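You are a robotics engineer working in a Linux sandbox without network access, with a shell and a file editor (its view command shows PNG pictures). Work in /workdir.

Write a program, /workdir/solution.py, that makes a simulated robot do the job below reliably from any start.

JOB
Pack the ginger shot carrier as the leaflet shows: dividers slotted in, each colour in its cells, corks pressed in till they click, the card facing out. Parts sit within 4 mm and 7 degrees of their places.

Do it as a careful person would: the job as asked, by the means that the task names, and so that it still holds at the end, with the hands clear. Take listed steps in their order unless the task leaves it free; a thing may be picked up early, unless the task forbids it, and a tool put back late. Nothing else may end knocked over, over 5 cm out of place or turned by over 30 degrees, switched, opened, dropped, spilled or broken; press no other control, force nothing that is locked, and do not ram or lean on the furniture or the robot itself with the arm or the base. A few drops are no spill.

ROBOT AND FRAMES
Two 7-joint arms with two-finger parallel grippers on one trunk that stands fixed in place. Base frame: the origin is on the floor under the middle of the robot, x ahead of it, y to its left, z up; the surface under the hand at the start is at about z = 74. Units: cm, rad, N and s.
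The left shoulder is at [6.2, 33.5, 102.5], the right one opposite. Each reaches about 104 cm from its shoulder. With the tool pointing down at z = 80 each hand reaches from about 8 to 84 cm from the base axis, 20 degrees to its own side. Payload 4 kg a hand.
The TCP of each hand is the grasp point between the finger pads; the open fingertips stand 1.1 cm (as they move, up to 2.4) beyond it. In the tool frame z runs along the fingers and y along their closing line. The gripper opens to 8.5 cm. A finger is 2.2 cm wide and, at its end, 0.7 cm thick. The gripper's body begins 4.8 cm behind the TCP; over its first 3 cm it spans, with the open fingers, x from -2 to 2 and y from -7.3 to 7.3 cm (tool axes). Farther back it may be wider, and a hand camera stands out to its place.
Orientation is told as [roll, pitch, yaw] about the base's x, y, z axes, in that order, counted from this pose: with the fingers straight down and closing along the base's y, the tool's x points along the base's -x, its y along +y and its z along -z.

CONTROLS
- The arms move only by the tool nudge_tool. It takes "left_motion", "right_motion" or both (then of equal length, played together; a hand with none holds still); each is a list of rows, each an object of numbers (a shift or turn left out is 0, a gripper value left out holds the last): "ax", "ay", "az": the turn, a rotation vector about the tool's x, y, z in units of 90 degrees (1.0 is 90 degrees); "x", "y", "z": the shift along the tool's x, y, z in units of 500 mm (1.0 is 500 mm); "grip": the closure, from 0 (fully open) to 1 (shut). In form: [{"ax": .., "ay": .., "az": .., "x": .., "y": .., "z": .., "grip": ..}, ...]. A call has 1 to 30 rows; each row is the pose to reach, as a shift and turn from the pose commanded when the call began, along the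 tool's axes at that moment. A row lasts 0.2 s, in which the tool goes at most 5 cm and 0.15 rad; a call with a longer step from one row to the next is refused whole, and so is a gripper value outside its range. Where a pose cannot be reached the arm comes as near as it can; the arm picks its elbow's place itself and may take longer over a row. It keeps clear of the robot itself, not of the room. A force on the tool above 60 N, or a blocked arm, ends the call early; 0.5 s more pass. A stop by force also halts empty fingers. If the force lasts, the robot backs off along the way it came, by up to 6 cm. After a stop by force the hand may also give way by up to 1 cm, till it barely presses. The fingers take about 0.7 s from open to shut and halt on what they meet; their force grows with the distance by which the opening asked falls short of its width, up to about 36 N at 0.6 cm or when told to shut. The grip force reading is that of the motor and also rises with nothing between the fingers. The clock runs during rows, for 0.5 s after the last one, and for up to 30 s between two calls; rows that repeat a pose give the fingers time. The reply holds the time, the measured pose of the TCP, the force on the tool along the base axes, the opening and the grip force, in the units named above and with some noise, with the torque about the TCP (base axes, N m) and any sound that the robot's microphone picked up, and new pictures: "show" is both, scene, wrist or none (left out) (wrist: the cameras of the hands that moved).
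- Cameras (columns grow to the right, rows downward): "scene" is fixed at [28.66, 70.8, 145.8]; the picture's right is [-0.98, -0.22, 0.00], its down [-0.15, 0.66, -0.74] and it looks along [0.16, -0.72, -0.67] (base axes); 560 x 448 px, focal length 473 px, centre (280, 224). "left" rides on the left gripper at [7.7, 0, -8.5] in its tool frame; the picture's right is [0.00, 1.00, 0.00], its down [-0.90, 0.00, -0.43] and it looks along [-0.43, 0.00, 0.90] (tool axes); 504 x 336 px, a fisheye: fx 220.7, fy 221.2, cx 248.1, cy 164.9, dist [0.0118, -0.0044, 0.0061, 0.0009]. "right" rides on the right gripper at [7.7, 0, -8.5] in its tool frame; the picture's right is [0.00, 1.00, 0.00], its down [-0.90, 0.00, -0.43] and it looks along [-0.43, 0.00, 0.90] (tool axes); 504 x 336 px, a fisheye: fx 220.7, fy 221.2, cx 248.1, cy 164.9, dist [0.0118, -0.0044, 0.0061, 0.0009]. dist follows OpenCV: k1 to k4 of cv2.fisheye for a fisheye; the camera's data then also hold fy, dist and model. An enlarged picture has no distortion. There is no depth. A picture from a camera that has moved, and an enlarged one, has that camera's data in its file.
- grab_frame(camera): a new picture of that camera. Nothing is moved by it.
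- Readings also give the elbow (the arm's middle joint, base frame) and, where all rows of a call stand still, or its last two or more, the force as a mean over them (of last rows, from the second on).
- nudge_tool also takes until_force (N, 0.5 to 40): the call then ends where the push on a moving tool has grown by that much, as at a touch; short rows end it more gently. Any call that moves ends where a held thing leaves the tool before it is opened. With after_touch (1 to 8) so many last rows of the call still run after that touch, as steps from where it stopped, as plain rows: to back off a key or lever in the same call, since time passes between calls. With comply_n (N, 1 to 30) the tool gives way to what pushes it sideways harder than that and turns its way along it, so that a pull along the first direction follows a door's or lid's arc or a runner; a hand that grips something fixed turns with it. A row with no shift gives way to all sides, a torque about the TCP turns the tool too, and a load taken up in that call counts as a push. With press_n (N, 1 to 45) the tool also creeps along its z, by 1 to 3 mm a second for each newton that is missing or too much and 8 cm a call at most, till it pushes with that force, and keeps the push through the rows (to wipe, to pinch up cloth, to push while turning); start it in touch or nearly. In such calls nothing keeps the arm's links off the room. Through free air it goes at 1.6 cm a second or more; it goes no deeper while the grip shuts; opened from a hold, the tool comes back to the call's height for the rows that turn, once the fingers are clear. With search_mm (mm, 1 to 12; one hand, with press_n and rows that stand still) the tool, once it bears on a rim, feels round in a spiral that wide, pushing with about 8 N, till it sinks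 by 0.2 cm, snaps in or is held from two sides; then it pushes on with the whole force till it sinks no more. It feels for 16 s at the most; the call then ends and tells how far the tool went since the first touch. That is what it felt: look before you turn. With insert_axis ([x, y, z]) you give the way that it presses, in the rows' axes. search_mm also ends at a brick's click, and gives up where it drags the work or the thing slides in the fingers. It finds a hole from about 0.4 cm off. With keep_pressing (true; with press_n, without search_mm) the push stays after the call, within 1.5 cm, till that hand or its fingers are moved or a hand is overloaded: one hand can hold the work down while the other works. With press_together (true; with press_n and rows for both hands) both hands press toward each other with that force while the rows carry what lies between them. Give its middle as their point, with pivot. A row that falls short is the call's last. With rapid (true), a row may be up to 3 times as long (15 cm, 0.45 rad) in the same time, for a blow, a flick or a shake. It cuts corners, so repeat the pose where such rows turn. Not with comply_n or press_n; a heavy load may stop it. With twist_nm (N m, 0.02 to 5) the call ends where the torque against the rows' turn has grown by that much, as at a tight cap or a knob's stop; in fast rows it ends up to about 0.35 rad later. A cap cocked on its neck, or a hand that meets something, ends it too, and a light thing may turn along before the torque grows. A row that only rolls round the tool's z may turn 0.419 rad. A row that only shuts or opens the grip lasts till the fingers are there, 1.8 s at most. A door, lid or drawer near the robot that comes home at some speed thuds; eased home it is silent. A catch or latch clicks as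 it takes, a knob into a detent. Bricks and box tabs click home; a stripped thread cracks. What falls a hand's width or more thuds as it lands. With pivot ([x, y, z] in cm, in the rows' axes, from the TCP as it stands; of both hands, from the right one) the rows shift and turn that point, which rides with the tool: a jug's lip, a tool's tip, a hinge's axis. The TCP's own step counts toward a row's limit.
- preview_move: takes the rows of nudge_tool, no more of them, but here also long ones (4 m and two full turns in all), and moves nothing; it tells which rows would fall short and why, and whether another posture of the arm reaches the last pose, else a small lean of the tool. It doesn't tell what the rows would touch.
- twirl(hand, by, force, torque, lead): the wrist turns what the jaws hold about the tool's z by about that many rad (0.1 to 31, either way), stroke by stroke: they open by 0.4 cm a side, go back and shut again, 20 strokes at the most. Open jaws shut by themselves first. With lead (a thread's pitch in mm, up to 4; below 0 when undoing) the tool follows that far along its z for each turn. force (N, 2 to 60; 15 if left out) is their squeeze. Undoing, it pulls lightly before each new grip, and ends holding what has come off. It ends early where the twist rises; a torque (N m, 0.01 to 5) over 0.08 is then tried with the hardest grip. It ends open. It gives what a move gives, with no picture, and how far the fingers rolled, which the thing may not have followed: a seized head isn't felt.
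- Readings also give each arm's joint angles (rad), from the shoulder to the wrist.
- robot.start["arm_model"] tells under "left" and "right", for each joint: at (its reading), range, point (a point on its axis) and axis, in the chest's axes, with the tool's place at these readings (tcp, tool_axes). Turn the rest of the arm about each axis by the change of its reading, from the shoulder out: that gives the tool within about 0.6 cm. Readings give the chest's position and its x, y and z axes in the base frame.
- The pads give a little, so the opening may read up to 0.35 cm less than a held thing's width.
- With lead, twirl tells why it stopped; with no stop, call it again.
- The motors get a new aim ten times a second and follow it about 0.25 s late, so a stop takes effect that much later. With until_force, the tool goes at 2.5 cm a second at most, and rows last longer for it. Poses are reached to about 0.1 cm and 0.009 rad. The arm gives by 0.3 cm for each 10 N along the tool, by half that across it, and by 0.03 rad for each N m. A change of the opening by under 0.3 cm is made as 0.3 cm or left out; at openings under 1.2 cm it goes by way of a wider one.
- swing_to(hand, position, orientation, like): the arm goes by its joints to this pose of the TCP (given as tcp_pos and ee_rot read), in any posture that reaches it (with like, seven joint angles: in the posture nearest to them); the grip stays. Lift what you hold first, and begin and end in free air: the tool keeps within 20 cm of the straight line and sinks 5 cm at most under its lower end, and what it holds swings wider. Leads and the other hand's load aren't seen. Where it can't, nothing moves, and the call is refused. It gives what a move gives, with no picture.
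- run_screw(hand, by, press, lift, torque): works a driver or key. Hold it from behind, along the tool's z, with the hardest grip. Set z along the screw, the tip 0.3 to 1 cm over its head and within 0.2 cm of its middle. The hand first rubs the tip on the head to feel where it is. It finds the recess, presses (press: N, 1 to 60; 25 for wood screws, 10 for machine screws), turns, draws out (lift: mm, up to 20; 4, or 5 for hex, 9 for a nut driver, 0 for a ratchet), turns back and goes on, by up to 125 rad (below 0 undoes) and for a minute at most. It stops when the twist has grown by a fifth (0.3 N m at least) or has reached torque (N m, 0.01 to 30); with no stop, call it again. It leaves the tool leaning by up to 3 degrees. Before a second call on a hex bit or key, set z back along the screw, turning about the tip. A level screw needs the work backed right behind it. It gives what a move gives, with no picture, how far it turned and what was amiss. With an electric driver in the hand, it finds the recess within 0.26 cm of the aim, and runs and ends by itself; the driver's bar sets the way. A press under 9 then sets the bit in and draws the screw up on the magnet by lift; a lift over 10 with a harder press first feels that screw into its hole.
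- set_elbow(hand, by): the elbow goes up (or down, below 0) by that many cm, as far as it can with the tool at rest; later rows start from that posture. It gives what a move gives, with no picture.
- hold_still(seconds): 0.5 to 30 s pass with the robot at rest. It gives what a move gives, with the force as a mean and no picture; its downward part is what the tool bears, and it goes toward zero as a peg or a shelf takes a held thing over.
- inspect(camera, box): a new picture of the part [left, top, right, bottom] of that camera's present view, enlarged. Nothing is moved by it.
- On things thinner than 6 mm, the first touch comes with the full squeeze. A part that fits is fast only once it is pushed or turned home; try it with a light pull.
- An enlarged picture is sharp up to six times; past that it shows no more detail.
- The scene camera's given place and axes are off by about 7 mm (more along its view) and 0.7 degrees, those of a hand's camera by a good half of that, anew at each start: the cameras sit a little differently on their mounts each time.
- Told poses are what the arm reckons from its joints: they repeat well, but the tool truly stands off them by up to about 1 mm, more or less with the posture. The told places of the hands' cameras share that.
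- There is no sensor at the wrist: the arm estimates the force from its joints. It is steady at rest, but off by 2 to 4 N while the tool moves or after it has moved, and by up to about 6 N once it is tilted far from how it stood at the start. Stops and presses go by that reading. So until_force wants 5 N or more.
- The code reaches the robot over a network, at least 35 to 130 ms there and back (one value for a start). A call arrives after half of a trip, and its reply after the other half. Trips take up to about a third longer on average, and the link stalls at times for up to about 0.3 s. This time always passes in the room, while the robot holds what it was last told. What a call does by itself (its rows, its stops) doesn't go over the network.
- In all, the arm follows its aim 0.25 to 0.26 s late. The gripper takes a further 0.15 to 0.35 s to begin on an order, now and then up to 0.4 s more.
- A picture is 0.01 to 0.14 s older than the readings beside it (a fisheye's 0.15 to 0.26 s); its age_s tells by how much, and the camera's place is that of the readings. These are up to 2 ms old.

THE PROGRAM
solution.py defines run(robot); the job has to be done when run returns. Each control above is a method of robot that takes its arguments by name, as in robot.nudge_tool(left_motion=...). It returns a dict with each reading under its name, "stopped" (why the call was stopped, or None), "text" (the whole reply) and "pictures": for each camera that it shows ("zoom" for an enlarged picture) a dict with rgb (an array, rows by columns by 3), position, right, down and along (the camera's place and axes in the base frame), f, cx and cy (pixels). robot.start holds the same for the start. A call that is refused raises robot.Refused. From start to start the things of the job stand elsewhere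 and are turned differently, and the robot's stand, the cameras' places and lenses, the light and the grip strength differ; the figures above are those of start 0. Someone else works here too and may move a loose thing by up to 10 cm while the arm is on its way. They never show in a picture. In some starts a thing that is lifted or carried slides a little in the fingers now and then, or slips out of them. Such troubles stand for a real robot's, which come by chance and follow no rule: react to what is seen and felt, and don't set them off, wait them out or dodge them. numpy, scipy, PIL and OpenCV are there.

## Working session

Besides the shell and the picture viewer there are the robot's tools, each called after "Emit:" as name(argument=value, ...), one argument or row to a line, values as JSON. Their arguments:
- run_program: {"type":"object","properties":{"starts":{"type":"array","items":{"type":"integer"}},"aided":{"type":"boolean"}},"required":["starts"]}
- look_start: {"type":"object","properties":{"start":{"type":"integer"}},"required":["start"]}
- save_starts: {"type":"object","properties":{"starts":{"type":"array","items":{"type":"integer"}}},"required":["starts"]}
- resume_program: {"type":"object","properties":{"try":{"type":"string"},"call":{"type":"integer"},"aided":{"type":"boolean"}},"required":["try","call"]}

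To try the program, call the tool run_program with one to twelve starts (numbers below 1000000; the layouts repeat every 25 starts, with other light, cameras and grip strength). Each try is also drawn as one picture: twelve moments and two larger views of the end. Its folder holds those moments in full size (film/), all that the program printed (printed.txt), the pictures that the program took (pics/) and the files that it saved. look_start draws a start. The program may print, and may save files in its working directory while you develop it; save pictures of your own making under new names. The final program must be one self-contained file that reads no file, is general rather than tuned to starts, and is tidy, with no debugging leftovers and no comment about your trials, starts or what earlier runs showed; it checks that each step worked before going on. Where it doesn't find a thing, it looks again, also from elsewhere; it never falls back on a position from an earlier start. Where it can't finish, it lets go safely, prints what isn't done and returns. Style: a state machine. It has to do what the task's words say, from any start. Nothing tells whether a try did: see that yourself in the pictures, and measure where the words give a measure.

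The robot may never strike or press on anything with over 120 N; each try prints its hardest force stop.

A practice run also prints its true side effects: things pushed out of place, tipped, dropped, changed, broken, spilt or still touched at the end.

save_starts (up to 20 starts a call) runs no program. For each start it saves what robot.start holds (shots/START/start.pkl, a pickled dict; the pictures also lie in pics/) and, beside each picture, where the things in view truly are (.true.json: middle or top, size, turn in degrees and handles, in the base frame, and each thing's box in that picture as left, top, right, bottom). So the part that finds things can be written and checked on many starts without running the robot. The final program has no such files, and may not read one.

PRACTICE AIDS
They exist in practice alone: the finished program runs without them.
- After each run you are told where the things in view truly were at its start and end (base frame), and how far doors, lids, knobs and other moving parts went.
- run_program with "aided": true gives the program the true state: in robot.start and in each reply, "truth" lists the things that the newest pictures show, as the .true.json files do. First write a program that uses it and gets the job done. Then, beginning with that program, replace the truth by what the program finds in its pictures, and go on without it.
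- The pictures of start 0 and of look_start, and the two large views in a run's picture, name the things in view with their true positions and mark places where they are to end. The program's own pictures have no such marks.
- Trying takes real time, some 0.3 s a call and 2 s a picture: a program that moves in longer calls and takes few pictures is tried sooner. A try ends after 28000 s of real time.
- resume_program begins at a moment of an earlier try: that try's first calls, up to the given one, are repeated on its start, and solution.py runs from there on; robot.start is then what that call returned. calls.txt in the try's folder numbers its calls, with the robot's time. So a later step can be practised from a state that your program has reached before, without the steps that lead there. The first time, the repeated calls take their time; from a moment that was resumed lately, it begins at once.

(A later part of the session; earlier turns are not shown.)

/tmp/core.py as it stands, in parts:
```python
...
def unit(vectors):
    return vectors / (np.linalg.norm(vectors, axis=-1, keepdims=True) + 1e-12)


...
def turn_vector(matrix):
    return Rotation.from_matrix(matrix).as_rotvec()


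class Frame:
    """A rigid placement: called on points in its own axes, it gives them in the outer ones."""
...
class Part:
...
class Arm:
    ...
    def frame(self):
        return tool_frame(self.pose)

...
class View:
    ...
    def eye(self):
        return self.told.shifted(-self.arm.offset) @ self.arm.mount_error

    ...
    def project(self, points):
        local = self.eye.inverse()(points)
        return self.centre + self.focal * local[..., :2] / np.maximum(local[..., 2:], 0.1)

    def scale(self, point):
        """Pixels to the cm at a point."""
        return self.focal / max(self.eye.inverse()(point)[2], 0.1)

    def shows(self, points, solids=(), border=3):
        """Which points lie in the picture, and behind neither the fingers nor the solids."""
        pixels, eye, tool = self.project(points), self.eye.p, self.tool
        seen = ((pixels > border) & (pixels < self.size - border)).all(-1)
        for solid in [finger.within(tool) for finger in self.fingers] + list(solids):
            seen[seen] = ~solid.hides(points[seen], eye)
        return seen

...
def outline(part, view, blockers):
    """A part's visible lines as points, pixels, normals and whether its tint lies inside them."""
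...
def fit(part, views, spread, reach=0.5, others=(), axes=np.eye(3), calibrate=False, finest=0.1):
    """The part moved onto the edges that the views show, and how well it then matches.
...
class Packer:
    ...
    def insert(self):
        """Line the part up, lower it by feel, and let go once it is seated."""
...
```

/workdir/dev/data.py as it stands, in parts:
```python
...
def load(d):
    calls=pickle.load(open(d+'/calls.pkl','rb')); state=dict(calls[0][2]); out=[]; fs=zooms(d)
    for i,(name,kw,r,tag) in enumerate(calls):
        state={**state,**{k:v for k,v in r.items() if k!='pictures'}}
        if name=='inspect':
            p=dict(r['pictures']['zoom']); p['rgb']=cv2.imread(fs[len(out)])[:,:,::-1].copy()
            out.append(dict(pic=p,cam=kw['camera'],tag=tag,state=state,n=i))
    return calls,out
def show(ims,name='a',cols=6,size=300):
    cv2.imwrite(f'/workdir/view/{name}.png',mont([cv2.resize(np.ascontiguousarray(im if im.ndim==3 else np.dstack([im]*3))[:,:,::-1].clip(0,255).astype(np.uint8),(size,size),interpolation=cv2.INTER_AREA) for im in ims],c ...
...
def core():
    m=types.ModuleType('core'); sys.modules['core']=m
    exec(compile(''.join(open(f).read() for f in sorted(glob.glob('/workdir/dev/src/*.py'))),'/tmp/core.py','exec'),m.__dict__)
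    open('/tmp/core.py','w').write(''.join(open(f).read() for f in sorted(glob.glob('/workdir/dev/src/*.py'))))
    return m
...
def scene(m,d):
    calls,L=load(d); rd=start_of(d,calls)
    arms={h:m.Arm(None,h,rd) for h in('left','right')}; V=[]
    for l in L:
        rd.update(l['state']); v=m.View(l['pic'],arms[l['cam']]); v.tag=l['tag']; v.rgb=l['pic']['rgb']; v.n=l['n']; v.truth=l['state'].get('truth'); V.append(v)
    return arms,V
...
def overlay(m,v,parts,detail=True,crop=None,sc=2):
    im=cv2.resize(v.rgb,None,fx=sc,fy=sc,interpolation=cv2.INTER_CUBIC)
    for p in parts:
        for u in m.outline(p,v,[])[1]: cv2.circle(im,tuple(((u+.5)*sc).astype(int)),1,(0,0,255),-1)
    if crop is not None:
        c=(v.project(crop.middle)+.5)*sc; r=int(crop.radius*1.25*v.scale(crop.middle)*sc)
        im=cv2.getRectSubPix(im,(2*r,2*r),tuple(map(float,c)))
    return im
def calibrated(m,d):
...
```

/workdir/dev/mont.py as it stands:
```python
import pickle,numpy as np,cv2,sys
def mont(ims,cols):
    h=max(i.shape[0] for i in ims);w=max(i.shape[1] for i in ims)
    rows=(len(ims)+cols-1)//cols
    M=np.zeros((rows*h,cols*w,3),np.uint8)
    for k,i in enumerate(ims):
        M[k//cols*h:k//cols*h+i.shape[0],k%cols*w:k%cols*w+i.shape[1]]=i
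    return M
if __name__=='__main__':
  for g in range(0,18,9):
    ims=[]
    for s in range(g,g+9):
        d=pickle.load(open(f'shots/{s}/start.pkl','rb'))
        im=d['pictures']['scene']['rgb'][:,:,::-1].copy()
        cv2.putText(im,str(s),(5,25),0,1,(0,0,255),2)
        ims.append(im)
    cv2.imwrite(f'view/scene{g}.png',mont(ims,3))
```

```bash
cd /workdir && cut -c1-170 runs/016_start12/log.txt | grep -v '^  #' | sed 's/stopped in row.*/STOP/' | head -100
```

```text
== find_crate->SURVEY #27 t61 cpu1.1 [47.91 -4.04 74.93] -0.0103 m0.73 off[ 0.01  0.12 -0.04]
== survey->STUDY #59 t90 cpu1.7 
== study->STUDY #67 t120 cpu25.3 [ 30.74 -17.46  78.42]
== study->STUDY #73 t147 cpu16.0 [ 37.14 -16.98  77.05]
== study->STUDY #79 t171 cpu23.1 [ 49.51 -30.06  78.51]
== study->STUDY #85 t199 cpu18.9 [ 41.74 -32.19  78.44]
== study->STUDY #94 t235 cpu19.7 [48.85 19.9  78.45]
== study->STUDY #102 t262 cpu9.1 [ 66.19 -34.49  76.96]
== study->SURVEY #102 t262 cpu7.2 sh(53,15|0.70) sh(53,29|0.63) ha(62,22|0.71) ca(62,-4|0.51) co(34,-37|0.73) tu(31,-17|0.50) co(30,-24|0.80) co(37,-17|0.78) tu(49,-30|0.
   move#103 to[ 66.76 -33.47 108.     0.    -0.35  -2.09] at[ 66.66 -33.45 104.04   0.    -0.34  -2.09] q[0.16 1.04 0.32 0.22 0.04 2.06 1.09] out of reach
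== survey->STUDY #116 t288 cpu0.8 
== study->STUDY #122 t303 cpu7.2 [53.67 12.83 76.39]
== study->SURVEY #122 t303 cpu7.6 sh(53,15|0.69) sh(53,29|0.85) ha(62,22|0.59) ca(62,-4|0.70) co(34,-37|0.73) tu(31,-17|0.50) co(30,-24|0.80) co(37,-17|0.78) tu(49,-30|0.
== survey->STUDY #154 t343 cpu1.3 
== study->STUDY #160 t367 cpu17.5 [ 30.1  -17.18  77.7 ]
== study->CHOOSE #160 t367 cpu0.0 sh(53,15|0.52) sh(53,29|0.71) ha(62,22|0.62) ca(62,-4|0.49) co(34,-37|0.59) tu(49,-30|0.47) co(49,-44|0.56) gi(56,-28|0.38) be(42,-32|0.
== choose->GRASP #160 t367 cpu0.1 [0] left shor[52.9  15.15 77.78] T0.0 m0.52 grasp[52.9  15.15 81.13  0.    0.    1.56] o2.1 packs=True goal[47.88 -6.59 75.53] T0.00 yaw
   fit#165 shor[52.88 14.96 77.81] T0.1 m0.91 |err[-0.12 -0.04 -0.29] T0 d[-0.02 -0.19  0.02] rot[-0.   -0.03  0.59]
   fit#167 shor[52.87 14.99 77.83] T0.1 m0.87 |err[-0.13 -0.01 -0.27] T0 d[-0.01  0.03  0.02] rot[ 0.   -0.04  0.72]
   grip#169 0.00 -> 0.47 f40.3
== grasp->CARRY #169 t389 cpu0.1 
== carry->INSERT #171 t395 cpu0.0 
   fit#172 shor[47.92 -6.6  84.77] T0.7 m0.87 |err[ 0.02  0.   -0.13] T0 d[0.04 0.03 0.14] rot[-0.71  1.2  -1.03]
   fit#172 crat[47.93 -4.   77.73] T0.0 m0.75 d[0.02 0.04 0.  ] rot[-0.    0.    0.11]
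   fit#177 shor[47.91 -6.58 84.08] T0.6 m0.87 |err[ 0.01  0.02 -0.22] T1 d[-0.01 -0.   -0.02] rot[-0.07 -0.49 -0.13]
   fit#177 crat[47.94 -4.   77.73] T0.0 m0.70 d[ 0.03  0.04 -0.  ] rot[-0.    0.    0.07]
   move#178 e[-0.01 -0.01 -0.03  0.1  -0.01  0.05] F[ 1.6 -1.7  2.9] M[0.38 0.23 0.13] o0.47 None
   fit#179 shor[47.77 -6.57 82.65] T0.9 m0.87 |err[-0.13  0.03 -0.25] T1 d[-0.1  -0.   -0.06] rot[-0.07  1.   -0.01]
   move#180 e[ 0.05 -0.01 -0.01  0.1   0.09  0.05] F[ 1.3 -1.5  1.6] M[0.3  0.16 0.13] o0.47 None
   move#181 e[0.06 0.   0.16 0.1  0.49 0.05] F[ 1.8 -0.9  4.8] M[0.31 0.4  0.11] o0.47 None
   grip#182 1.40 -> 1.41 f0.0
== insert->CHECK #183 t410 cpu0.2 
   fit#184 shor[47.67 -6.59 78.7 ] T0.7 m0.88 |err[-0.33  0.01 -0.  ] T0 d[-0.14 -0.05  0.07] rot[-0.83  0.88  0.03]
== check->CHOOSE #184 t410 cpu0.0 
== choose->GRASP #184 t410 cpu0.1 [1] left shor[53.06 28.9  78.32] T0.1 m0.71 grasp[53.06 28.91 81.67  0.    0.    1.56] o2.1 packs=True goal[47.93 -1.49 75.53] T0.00 yaw
   fit#187 shor[52.92 29.04 78.29] T0.1 m0.86 |err[-0.08  0.04  0.19] T0 d[-0.14  0.14 -0.03] rot[ 0.   -0.02  0.02]
   fit#189 shor[52.87 28.93 78.2 ] T0.1 m0.85 |err[-0.13 -0.07  0.1 ] T0 d[-0.04 -0.11 -0.09] rot[-0.   -0.04  0.23]
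   grip#191 0.00 -> 0.47 f40.1
== grasp->CARRY #191 t421 cpu0.1 
== carry->INSERT #193 t427 cpu0.0 
   fit#194 shor[47.98 -1.46 84.65] T0.6 m0.85 |err[-0.12  0.04  0.15] T0 d[0.04 0.03 0.03] rot[-0.21 -0.13 -0.96]
   fit#194 crat[47.88 -4.02 77.73] T0.0 m0.74 d[-0.02  0.01  0.01] rot[-0.    0.   -0.41]
   fit#204 shor[47.94 -1.51 84.07] T1.0 m0.83 |err[-0.06 -0.01  0.07] T0 d[-0.   -0.01 -0.06] rot[-0.18 -0.37 -0.21]
   fit#204 crat[47.88 -4.03 77.73] T0.0 m0.71 d[-0.03  0.01  0.01] rot[-0.    0.   -0.16]
   fit#208 shor[47.9  -1.52 84.08] T1.2 m0.85 |err[-0.1  -0.02  0.08] T1 d[ 0.01 -0.   -0.03] rot[-0.09  0.4  -0.08]
   fit#208 crat[47.89 -4.03 77.74] T0.0 m0.71 d[-0.01  0.01  0.01] rot[-0.    0.   -0.13]
   move#211 e[ 0.03  0.05 -0.06 -0.41  0.02  0.55] F[ 0.4 -1.6  2.6] M[0.23 0.05 0.07] o0.47 None
   fit#212 shor[47.84 -1.49 82.56] T2.1 m0.89 |err[-0.16  0.01 -0.04] T0 d[-0.09 -0.01 -0.11] rot[-0.23  2.87 -0.01]
   move#213 e[-0.01  0.01 -0.02 -0.21 -0.08  0.15] F[-0.4 -0.7  2. ] M[0.3  0.04 0.16] o0.47 None
   move#214 e[-0.    0.01  0.32 -0.21 -0.08  0.15] F[-0.9 -1.8  3.1] M[ 0.37 -0.03  0.17] o0.47 STOP
   grip#215 1.40 -> 1.41 f0.2
== insert->CHECK #216 t458 cpu0.3 
   fit#217 shor[47.63 -1.55 78.69] T0.7 m0.83 |err[-0.37 -0.05 -0.01] T0 d[-0.11 -0.05  0.06] rot[-1.04  0.61  0.05]
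== check->CHOOSE #217 t458 cpu0.0 
== choose->GRASP #217 t458 cpu0.0 [2] left hand[62.13 21.83 81.02] T0.1 m0.62 grasp[62.11 20.34 87.51  0.    0.    1.56] o2.1 packs=True goal[47.91 -4.04 75.53] T0.00 yaw
   fit#219 hand[61.93 22.   81.04] T0.1 m0.92 |err[-0.07 -0.   -0.16] T0 d[-0.2   0.16  0.02] rot[ 0.   -0.02 -0.26]
   fit#221 hand[61.89 22.01 81.01] T0.1 m0.89 |err[-0.11  0.01 -0.19] T0 d[-0.04  0.01 -0.03] rot[ 0.   -0.03 -0.04]
   grip#223 0.00 -> 0.47 f39.8
== grasp->CARRY #223 t468 cpu0.1 
== carry->INSERT #225 t473 cpu0.0 
   fit#226 hand[47.76 -4.12 89.06] T0.8 m0.68 |err[-0.14 -0.02 -0.14] T0 d[-0.08 -0.01  0.1 ] rot[ 0.91 -0.19 -0.01]
   fit#226 crat[47.95 -4.09 77.76] T0.0 m0.84 d[ 0.04 -0.05  0.03] rot[-0. -0.  0.]
   fit#229 hand[47.9  -4.18 88.6 ] T1.0 m0.69 |err[-0.2  -0.08  0.  ] T1 d[-0.01 -0.03  0.1 ] rot[0.56 0.11 0.19]
   fit#229 crat[47.96 -4.1  77.76] T0.0 m0.79 d[ 0.05 -0.06  0.03] rot[-0.   -0.    0.07]
   fit#240 hand[47.87 -4.2  88.42] T1.1 m0.72 |err[-0.23 -0.1  -0.08] T1 d[-0.01  0.02 -0.07] rot[-0.22  0.    0.05]
   fit#240 crat[47.95 -4.09 77.76] T0.0 m0.82 d[ 0.05 -0.06  0.03] rot[-0.   -0.    0.05]
   move#251 e[ 0.03 -0.08  0.7   0.27  0.71  0.23] F[ 0.4 -2.1  2.3] M[0.12 0.08 0.09] o0.47 STOP
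   fit#253 hand[47.92 -4.08 89.  ] T1.4 m0.71 |err[-0.18 -0.08 -0.1 ] T0 d[-0.   -0.02  0.04] rot[0.17 0.13 0.  ]
   fit#253 crat[47.94 -4.09 77.75] T0.0 m0.86 d[ 0.03 -0.05  0.02] rot[-0.   -0.    0.05]
   fit#262 hand[47.9  -4.14 88.49] T1.2 m0.72 |err[-0.2  -0.04 -0.01] T1 d[-0.    0.01  0.02] rot[ 0.16 -0.04  0.05]
   fit#262 crat[47.96 -4.09 77.75] T0.0 m0.81 d[ 0.05 -0.05  0.02] rot[-0.   -0.    0.08]
   fit#273 hand[47.93 -4.13 88.53] T1.2 m0.73 |err[-0.17 -0.03  0.03] T1 d[-0.    0.01  0.04] rot[0.43 0.09 0.02]
   fit#273 crat[47.96 -4.08 77.76] T0.0 m0.83 d[ 0.06 -0.04  0.03] rot[-0.   -0.    0.07]
   move#276 e[-0.04  0.    1.06 -0.35 -0.55  0.29] F[ 0.3 -1.7  1.4] M[0.3  0.12 0.03] o0.47 STOP
   fit#278 hand[47.93 -4.13 89.05] T1.0 m0.72 |err[-0.17 -0.13  0.05] T1 d[-0.01 -0.    0.01] rot[ 0.06  0.18 -0.02]
   fit#278 crat[47.94 -4.09 77.75] T0.0 m0.85 d[ 0.03 -0.05  0.02] rot[-0.   -0.    0.03]
   fit#283 hand[47.93 -4.14 88.59] T1.1 m0.75 |err[-0.17 -0.04  0.09] T1 d[0.   0.02 0.09] rot[ 0.36 -0.07  0.03]
   fit#283 crat[47.96 -4.09 77.75] T0.0 m0.85 d[ 0.05 -0.05  0.03] rot[-0. -0.  0.]
   move#284 e[-0.03  0.02  1.2   0.13 -0.11  0.11] F[ 0.1 -1.   2.7] M[0.23 0.02 0.17] o0.47 STOP
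   fit#286 hand[47.89 -4.17 89.02] T1.4 m0.71 |err[-0.21 -0.07  0.02] T1 d[-0.01 -0.01 -0.06] rot[-0.01 -0.07  0.08]
   fit#286 crat[47.94 -4.11 77.76] T0.0 m0.84 d[ 0.03 -0.07  0.03] rot[-0. -0.  0.]
   fit#297 hand[47.93 -4.17 88.53] T1.6 m0.73 |err[-0.27 -0.07  0.03] T2 d[-0.    0.01  0.01] rot[0.04 0.02 0.03]
   fit#297 crat[47.94 -4.1  77.75] T0.0 m0.82 d[ 0.03 -0.07  0.02] rot[-0. -0. -0.]
   fit#308 hand[47.9  -4.19 88.44] T1.9 m0.71 |err[-0.2  -0.09  0.04] T2 d[-0.   -0.01 -0.04] rot[-0.39 -0.01 -0.  ]
   fit#308 crat[47.94 -4.1  77.75] T0.0 m0.82 d[ 0.03 -0.06  0.02] rot[-0.   -0.    0.05]
   move#319 e[-0.02  0.02  0.76 -0.01  0.99 -0.28] F[ 0.9 -1.2  1.1] M[0.24 0.1  0.19] o0.47 STOP
   fit#321 hand[47.87 -4.23 89.02] T2.1 m0.71 |err[-0.23 -0.13  0.02] T1 d[-0.   -0.02  0.  ] rot[-0.14  0.14 -0.02]
   fit#321 crat[47.94 -4.06 77.75] T0.0 m0.85 d[ 0.04 -0.02  0.02] rot[-0.   -0.    0.09]
   fit#330 hand[47.93 -4.11 88.55] T2.2 m0.73 |err[-0.17 -0.11  0.15] T1 d[0.01 0.02 0.1 ] rot[ 0.15 -0.06 -0.01]
   fit#330 crat[47.96 -4.08 77.75] T0.0 m0.85 d[ 0.05 -0.04  0.02] rot[-0.   -0.    0.04]
   move#331 e[-0.01 -0.05  1.15 -0.07 -0.78  0.36] F[ 0.6 -1.9  1.7] M[0.31 0.01 0.17] o0.47 STOP
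   fit#333 hand[47.82 -4.12 89.02] T2.4 m0.70 |err[-0.28 -0.12  0.02] T2 d[-0.   -0.03 -0.09] rot[-0.01  0.01 -0.02]
   fit#333 crat[47.92 -4.06 77.76] T0.0 m0.84 d[ 0.02 -0.02  0.03] rot[-0.  -0.   0.1]
   fit#338 hand[47.86 -4.07 88.46] T2.5 m0.71 |err[-0.24 -0.07 -0.04] T2 d[ 0.01  0.02 -0.07] rot[-0.33 -0.11 -0.  ]
   fit#338 crat[47.93 -4.07 77.76] T0.0 m0.82 d[ 0.02 -0.03  0.03] rot[-0.   -0.    0.11]
   move#339 e[-0.02 -0.04  1.06  0.08 -0.2  -0.37] F[ 0.7 -0.5  1.5] M[0.13 0.04 0.11] o0.47 STOP
== insert->FINISH #340 t642 cpu1.3 
   grip#341 1.40 -> 1.41 f0.0
== finish->DONE #344 t649 cpu0.0 
```

```bash
cd /workdir/dev && cat >> data.py <<'EOF'
def replay(m,d):
    """views of a job run with the calibration it used; dict by call number"""
    arms,V=scene(m,d); F=pickle.load(open(d+'/fits.pkl','rb'))
    for h,(o,p,R) in F['arms'].items(): arms[h].offset=o; arms[h].mount_error=m.Frame(p,R)
    sh={s.name:s for s in (*m.STOCK,m.CRATE)}; fits={}
    for n,tag,name,p,R,match,p0,R0 in F['fits']: fits.setdefault(n,[]).append(m.Part(sh[name],m.Frame(p,R),match))
    return arms,{v.n:v for v in V},fits,m.Part(m.CRATE,m.Frame(*F['crate']))
EOF
cat > ov.py <<'EOF'
# ov.py run n1 n2 ... -> view/a.png with the fits drawn in
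from data import *
m=core(); arms,V,fits,crate=replay(m,sys.argv[1]); ims=[]
for a in sys.argv[2:]:
    n=int(a.rstrip('r')); ims.append(overlay(m,V[n],[] if a[-1]=='r' else fits.get(n,[crate])))
show(ims,'a',min(3,len(ims)),640 if len(ims)>2 else 900)
EOF
cd /workdir; python3 - <<'EOF'
import sys; sys.path.insert(0,'dev')
from data import *
m=core()
for d in ('runs/016_start17','runs/016_start12'):
    arms,V,fits,crate=replay(m,d); print([(n,v.arm.side[0]) for n,v in V.items() if v.tag=='find_crate'],{h:(a.mount_error.p,m.turn_vector(a.mount_error.R)) for h,a in arms.items()})
EOF
```

```text
[(6, 'l'), (8, 'l'), (10, 'l'), (12, 'l'), (14, 'l'), (16, 'l'), (22, 'r'), (25, 'r'), (27, 'r'), (29, 'r')] {'left': (array([-0.112, -0.309, -0.212]), array([ 0.003,  0.003, -0.008])), 'right': (array([ 0.091, -0.094,  0.26 ]), array([-0.002, -0.002,  0.001]))}
[(6, 'l'), (8, 'l'), (10, 'l'), (12, 'l'), (14, 'l'), (16, 'l'), (21, 'r'), (23, 'r'), (25, 'r'), (27, 'r')] {'left': (array([ 0.046, -0.047,  0.209]), array([-0.005, -0.012,  0.009])), 'right': (array([-0.192, -0.398,  0.339]), array([-0.   ,  0.007, -0.002]))}
```

```bash
cd /workdir; python3 dev/ov.py runs/016_start17 10 12 14 16 143 146
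```

```text
(no output)
```

View /workdir/view/a.png

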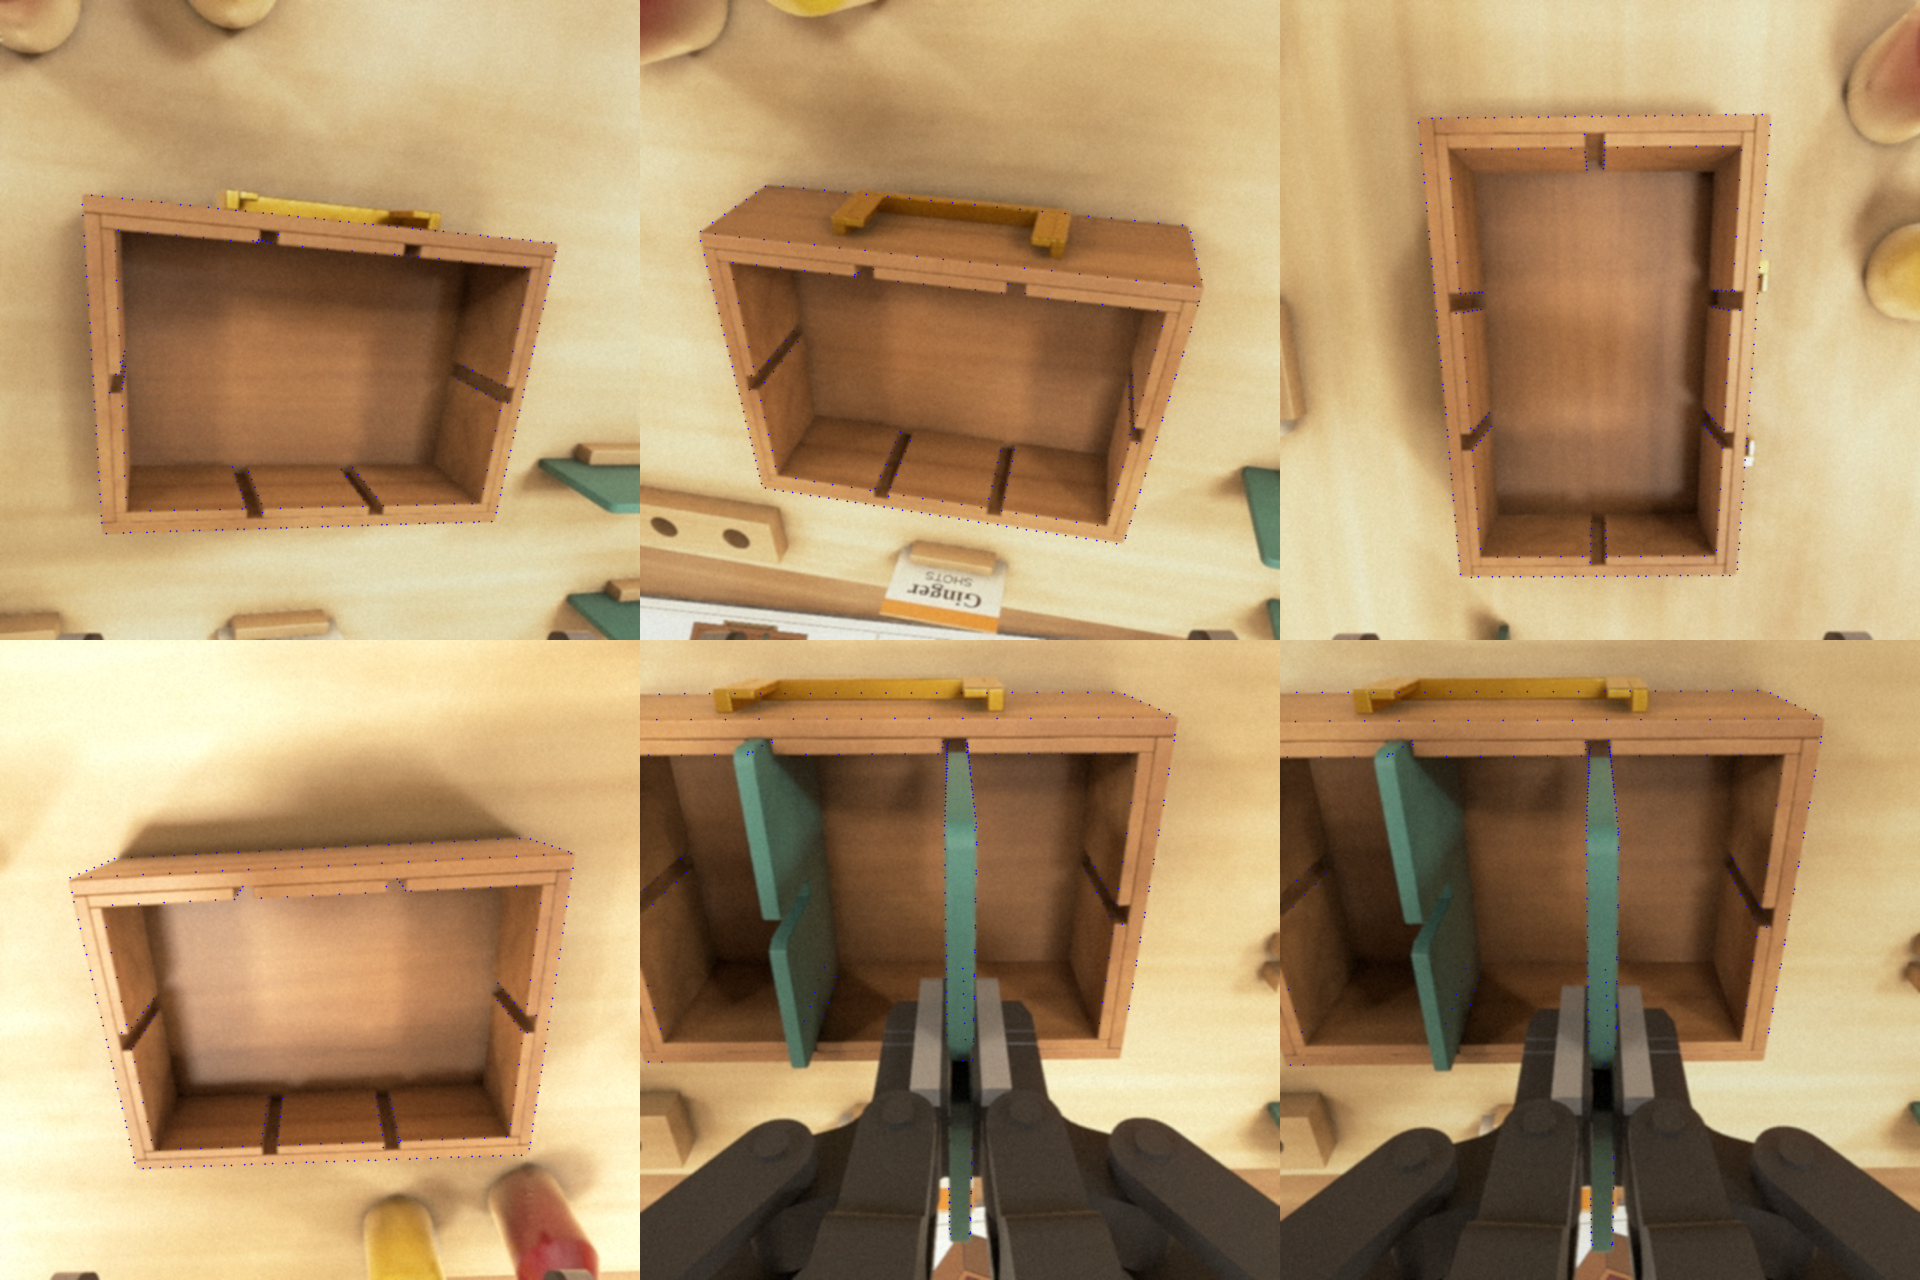

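```bash
cd /workdir; cat > /tmp/c.py <<'EOF'
import sys; sys.path.insert(0,'dev')
from data import *
m=core(); ims=[]
for d,ns in (('runs/016_start17',(114,146,161,183)),('runs/016_start12',(177,208,240,283))):
    arms,V,fits,crate=replay(m,d)
    for n in ns:
        v=V[n]; p=fits[n][0]; pts=p.frame(p.shape.hulls[0]); foot=pts[pts[:,2]<pts[:,2].min()+1]; c=foot[np.argsort(np.linalg.norm(foot-v.eye.p,axis=1))[:2]].mean(0)
        sc=8; im=cv2.resize(v.rgb,None,fx=sc,fy=sc,interpolation=cv2.INTER_CUBIC); im=(255*(im/255.)**.7).astype(np.uint8)
        for q,col in zip(fits[n],((255,0,0),(0,0,255))):
            for u in m.outline(q,v,[])[1]: cv2.circle(im,tuple(((u+.5)*sc).astype(int)),2,col,-1)
        u=(v.project(c)+.5)*sc; ims.append(cv2.getRectSubPix(im,(480,480),(float(u[0]),float(u[1]+100)))); print(n,v.scale(c))
show(ims,'a',4,480)
EOF
python3 /tmp/c.py
```

```text
114 31.174124412854432
146 31.487149189916853
161 31.359254506379738
183 31.863412409439483
177 31.039583695346543
208 30.982381084544613
240 33.477430651946875
283 33.88163058244538
```

View /workdir/view/a.png

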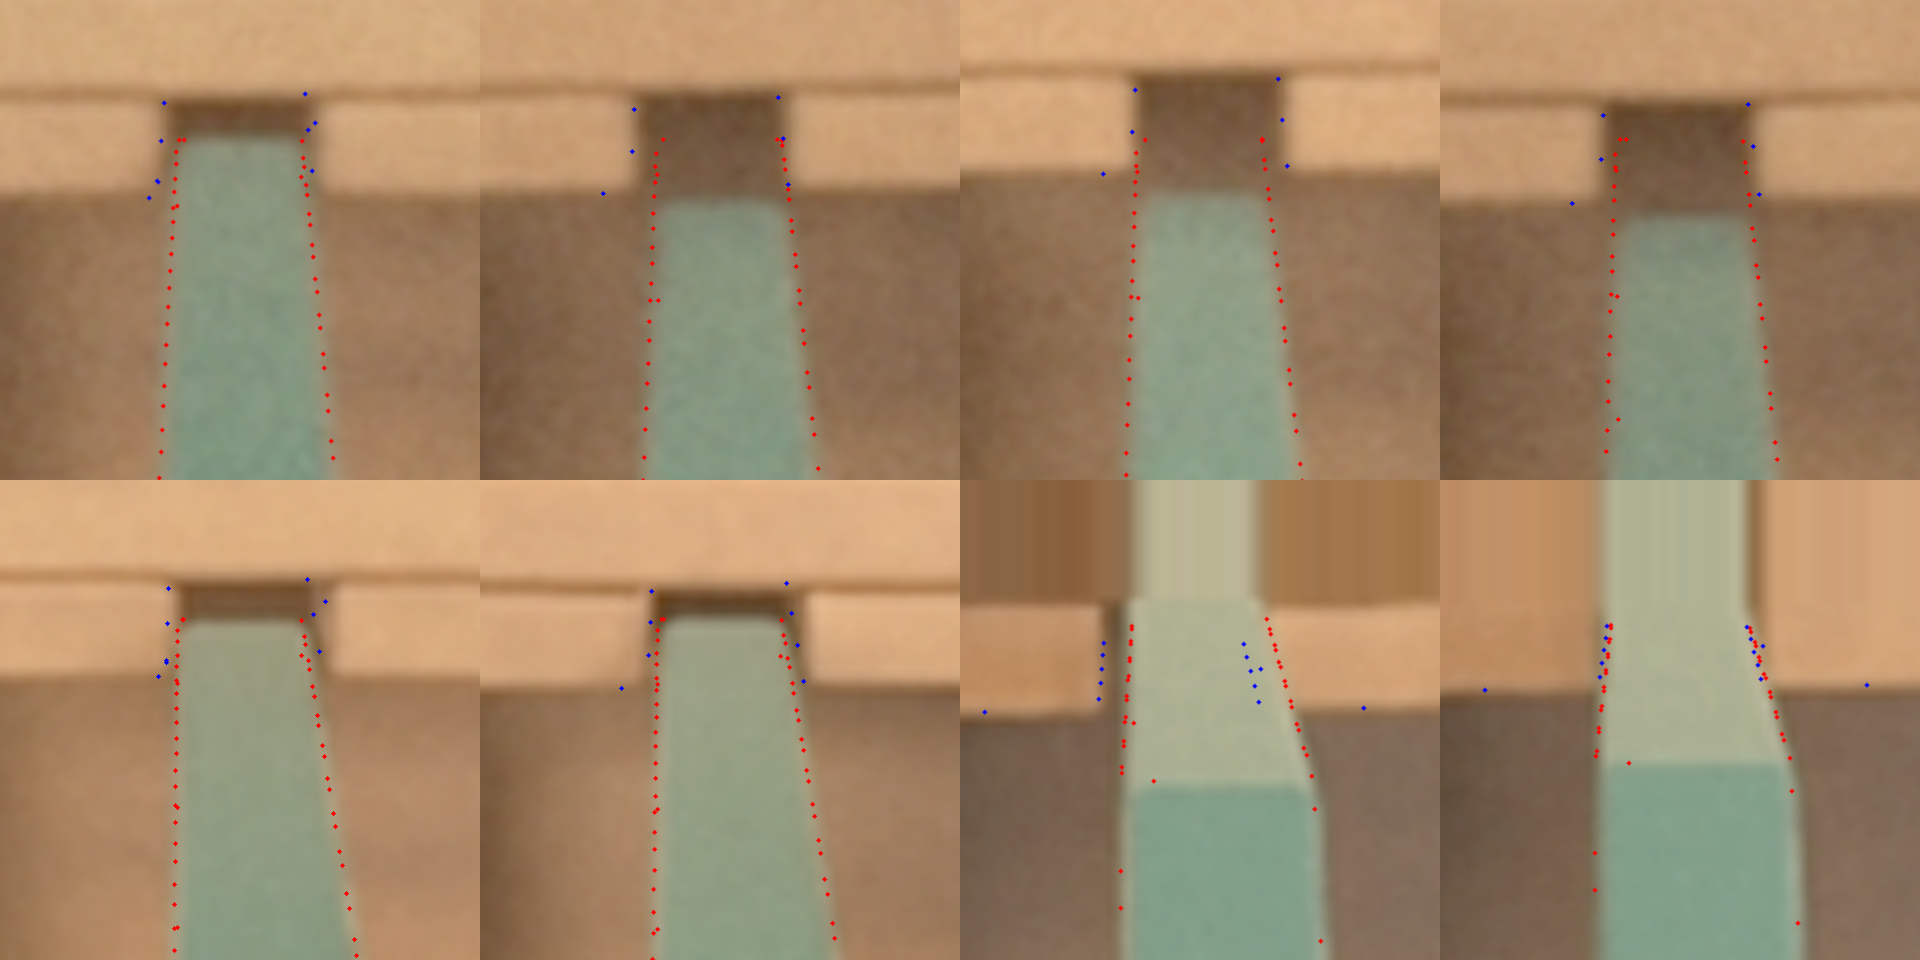

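```bash
cd /workdir; cat > /tmp/c.py <<'EOF'
import sys; sys.path.insert(0,'dev')
from data import *
m=core(); C=[]
for d in ('runs/014_start0','runs/014_start5','runs/014_start16','runs/014_start19'):
    arms,V,T,crate=calibrated(m,d)
    for t in T:
        if t.shape not in m.PLATES: continue
        for v in V:
            if v.shows(t.frame(t.shape.hulls[0])).mean()<.7: continue
            n=abs(m.unit(v.eye.p-t.middle)@t.frame.R[:,0]); C.append((t.shape.name,n**1.5*v.scale(t.middle),v,t))
ims=[]
for name in ('short divider','handle divider','card'):
    for _,s,v,t in sorted([c for c in C if c[0]==name],key=lambda c:-c[1])[:2]:
        t=m.fit(t,[v],m.FLAT,.3); H=t.shape.hulls[0].max(0); side=np.sign((v.eye.p-t.middle)@t.frame.R[:,0]); R=max(H[1]*2,H[2])/2+.6
        g=np.linspace(-R,R,640); P=np.stack(np.broadcast_arrays(side*H[0],g[None,:],H[2]/2-g[:,None]),-1)
        im=cv2.remap(v.rgb,v.project(t.frame(P)).astype(np.float32),None,cv2.INTER_CUBIC)
        for x,y,z in t.shape.hulls[0]: cv2.circle(im,(int((y+R)/2/R*639),int((R+H[2]/2-z)/2/R*639)),2,(255,0,0),-1)
        ims.append(im); print(name,s,320/R)
show(ims,'a',3,640)
EOF
python3 /tmp/c.py
```

```text
short divider 7.384492456947639 55.41125541125542
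short divider 6.75883130740722 55.41125541125542
handle divider 4.486406967763375 38.43843843843844
handle divider 2.6611214647349017 38.43843843843844
card 9.474359846727838 82.05128205128206
card 9.322173320681905 82.05128205128206
```

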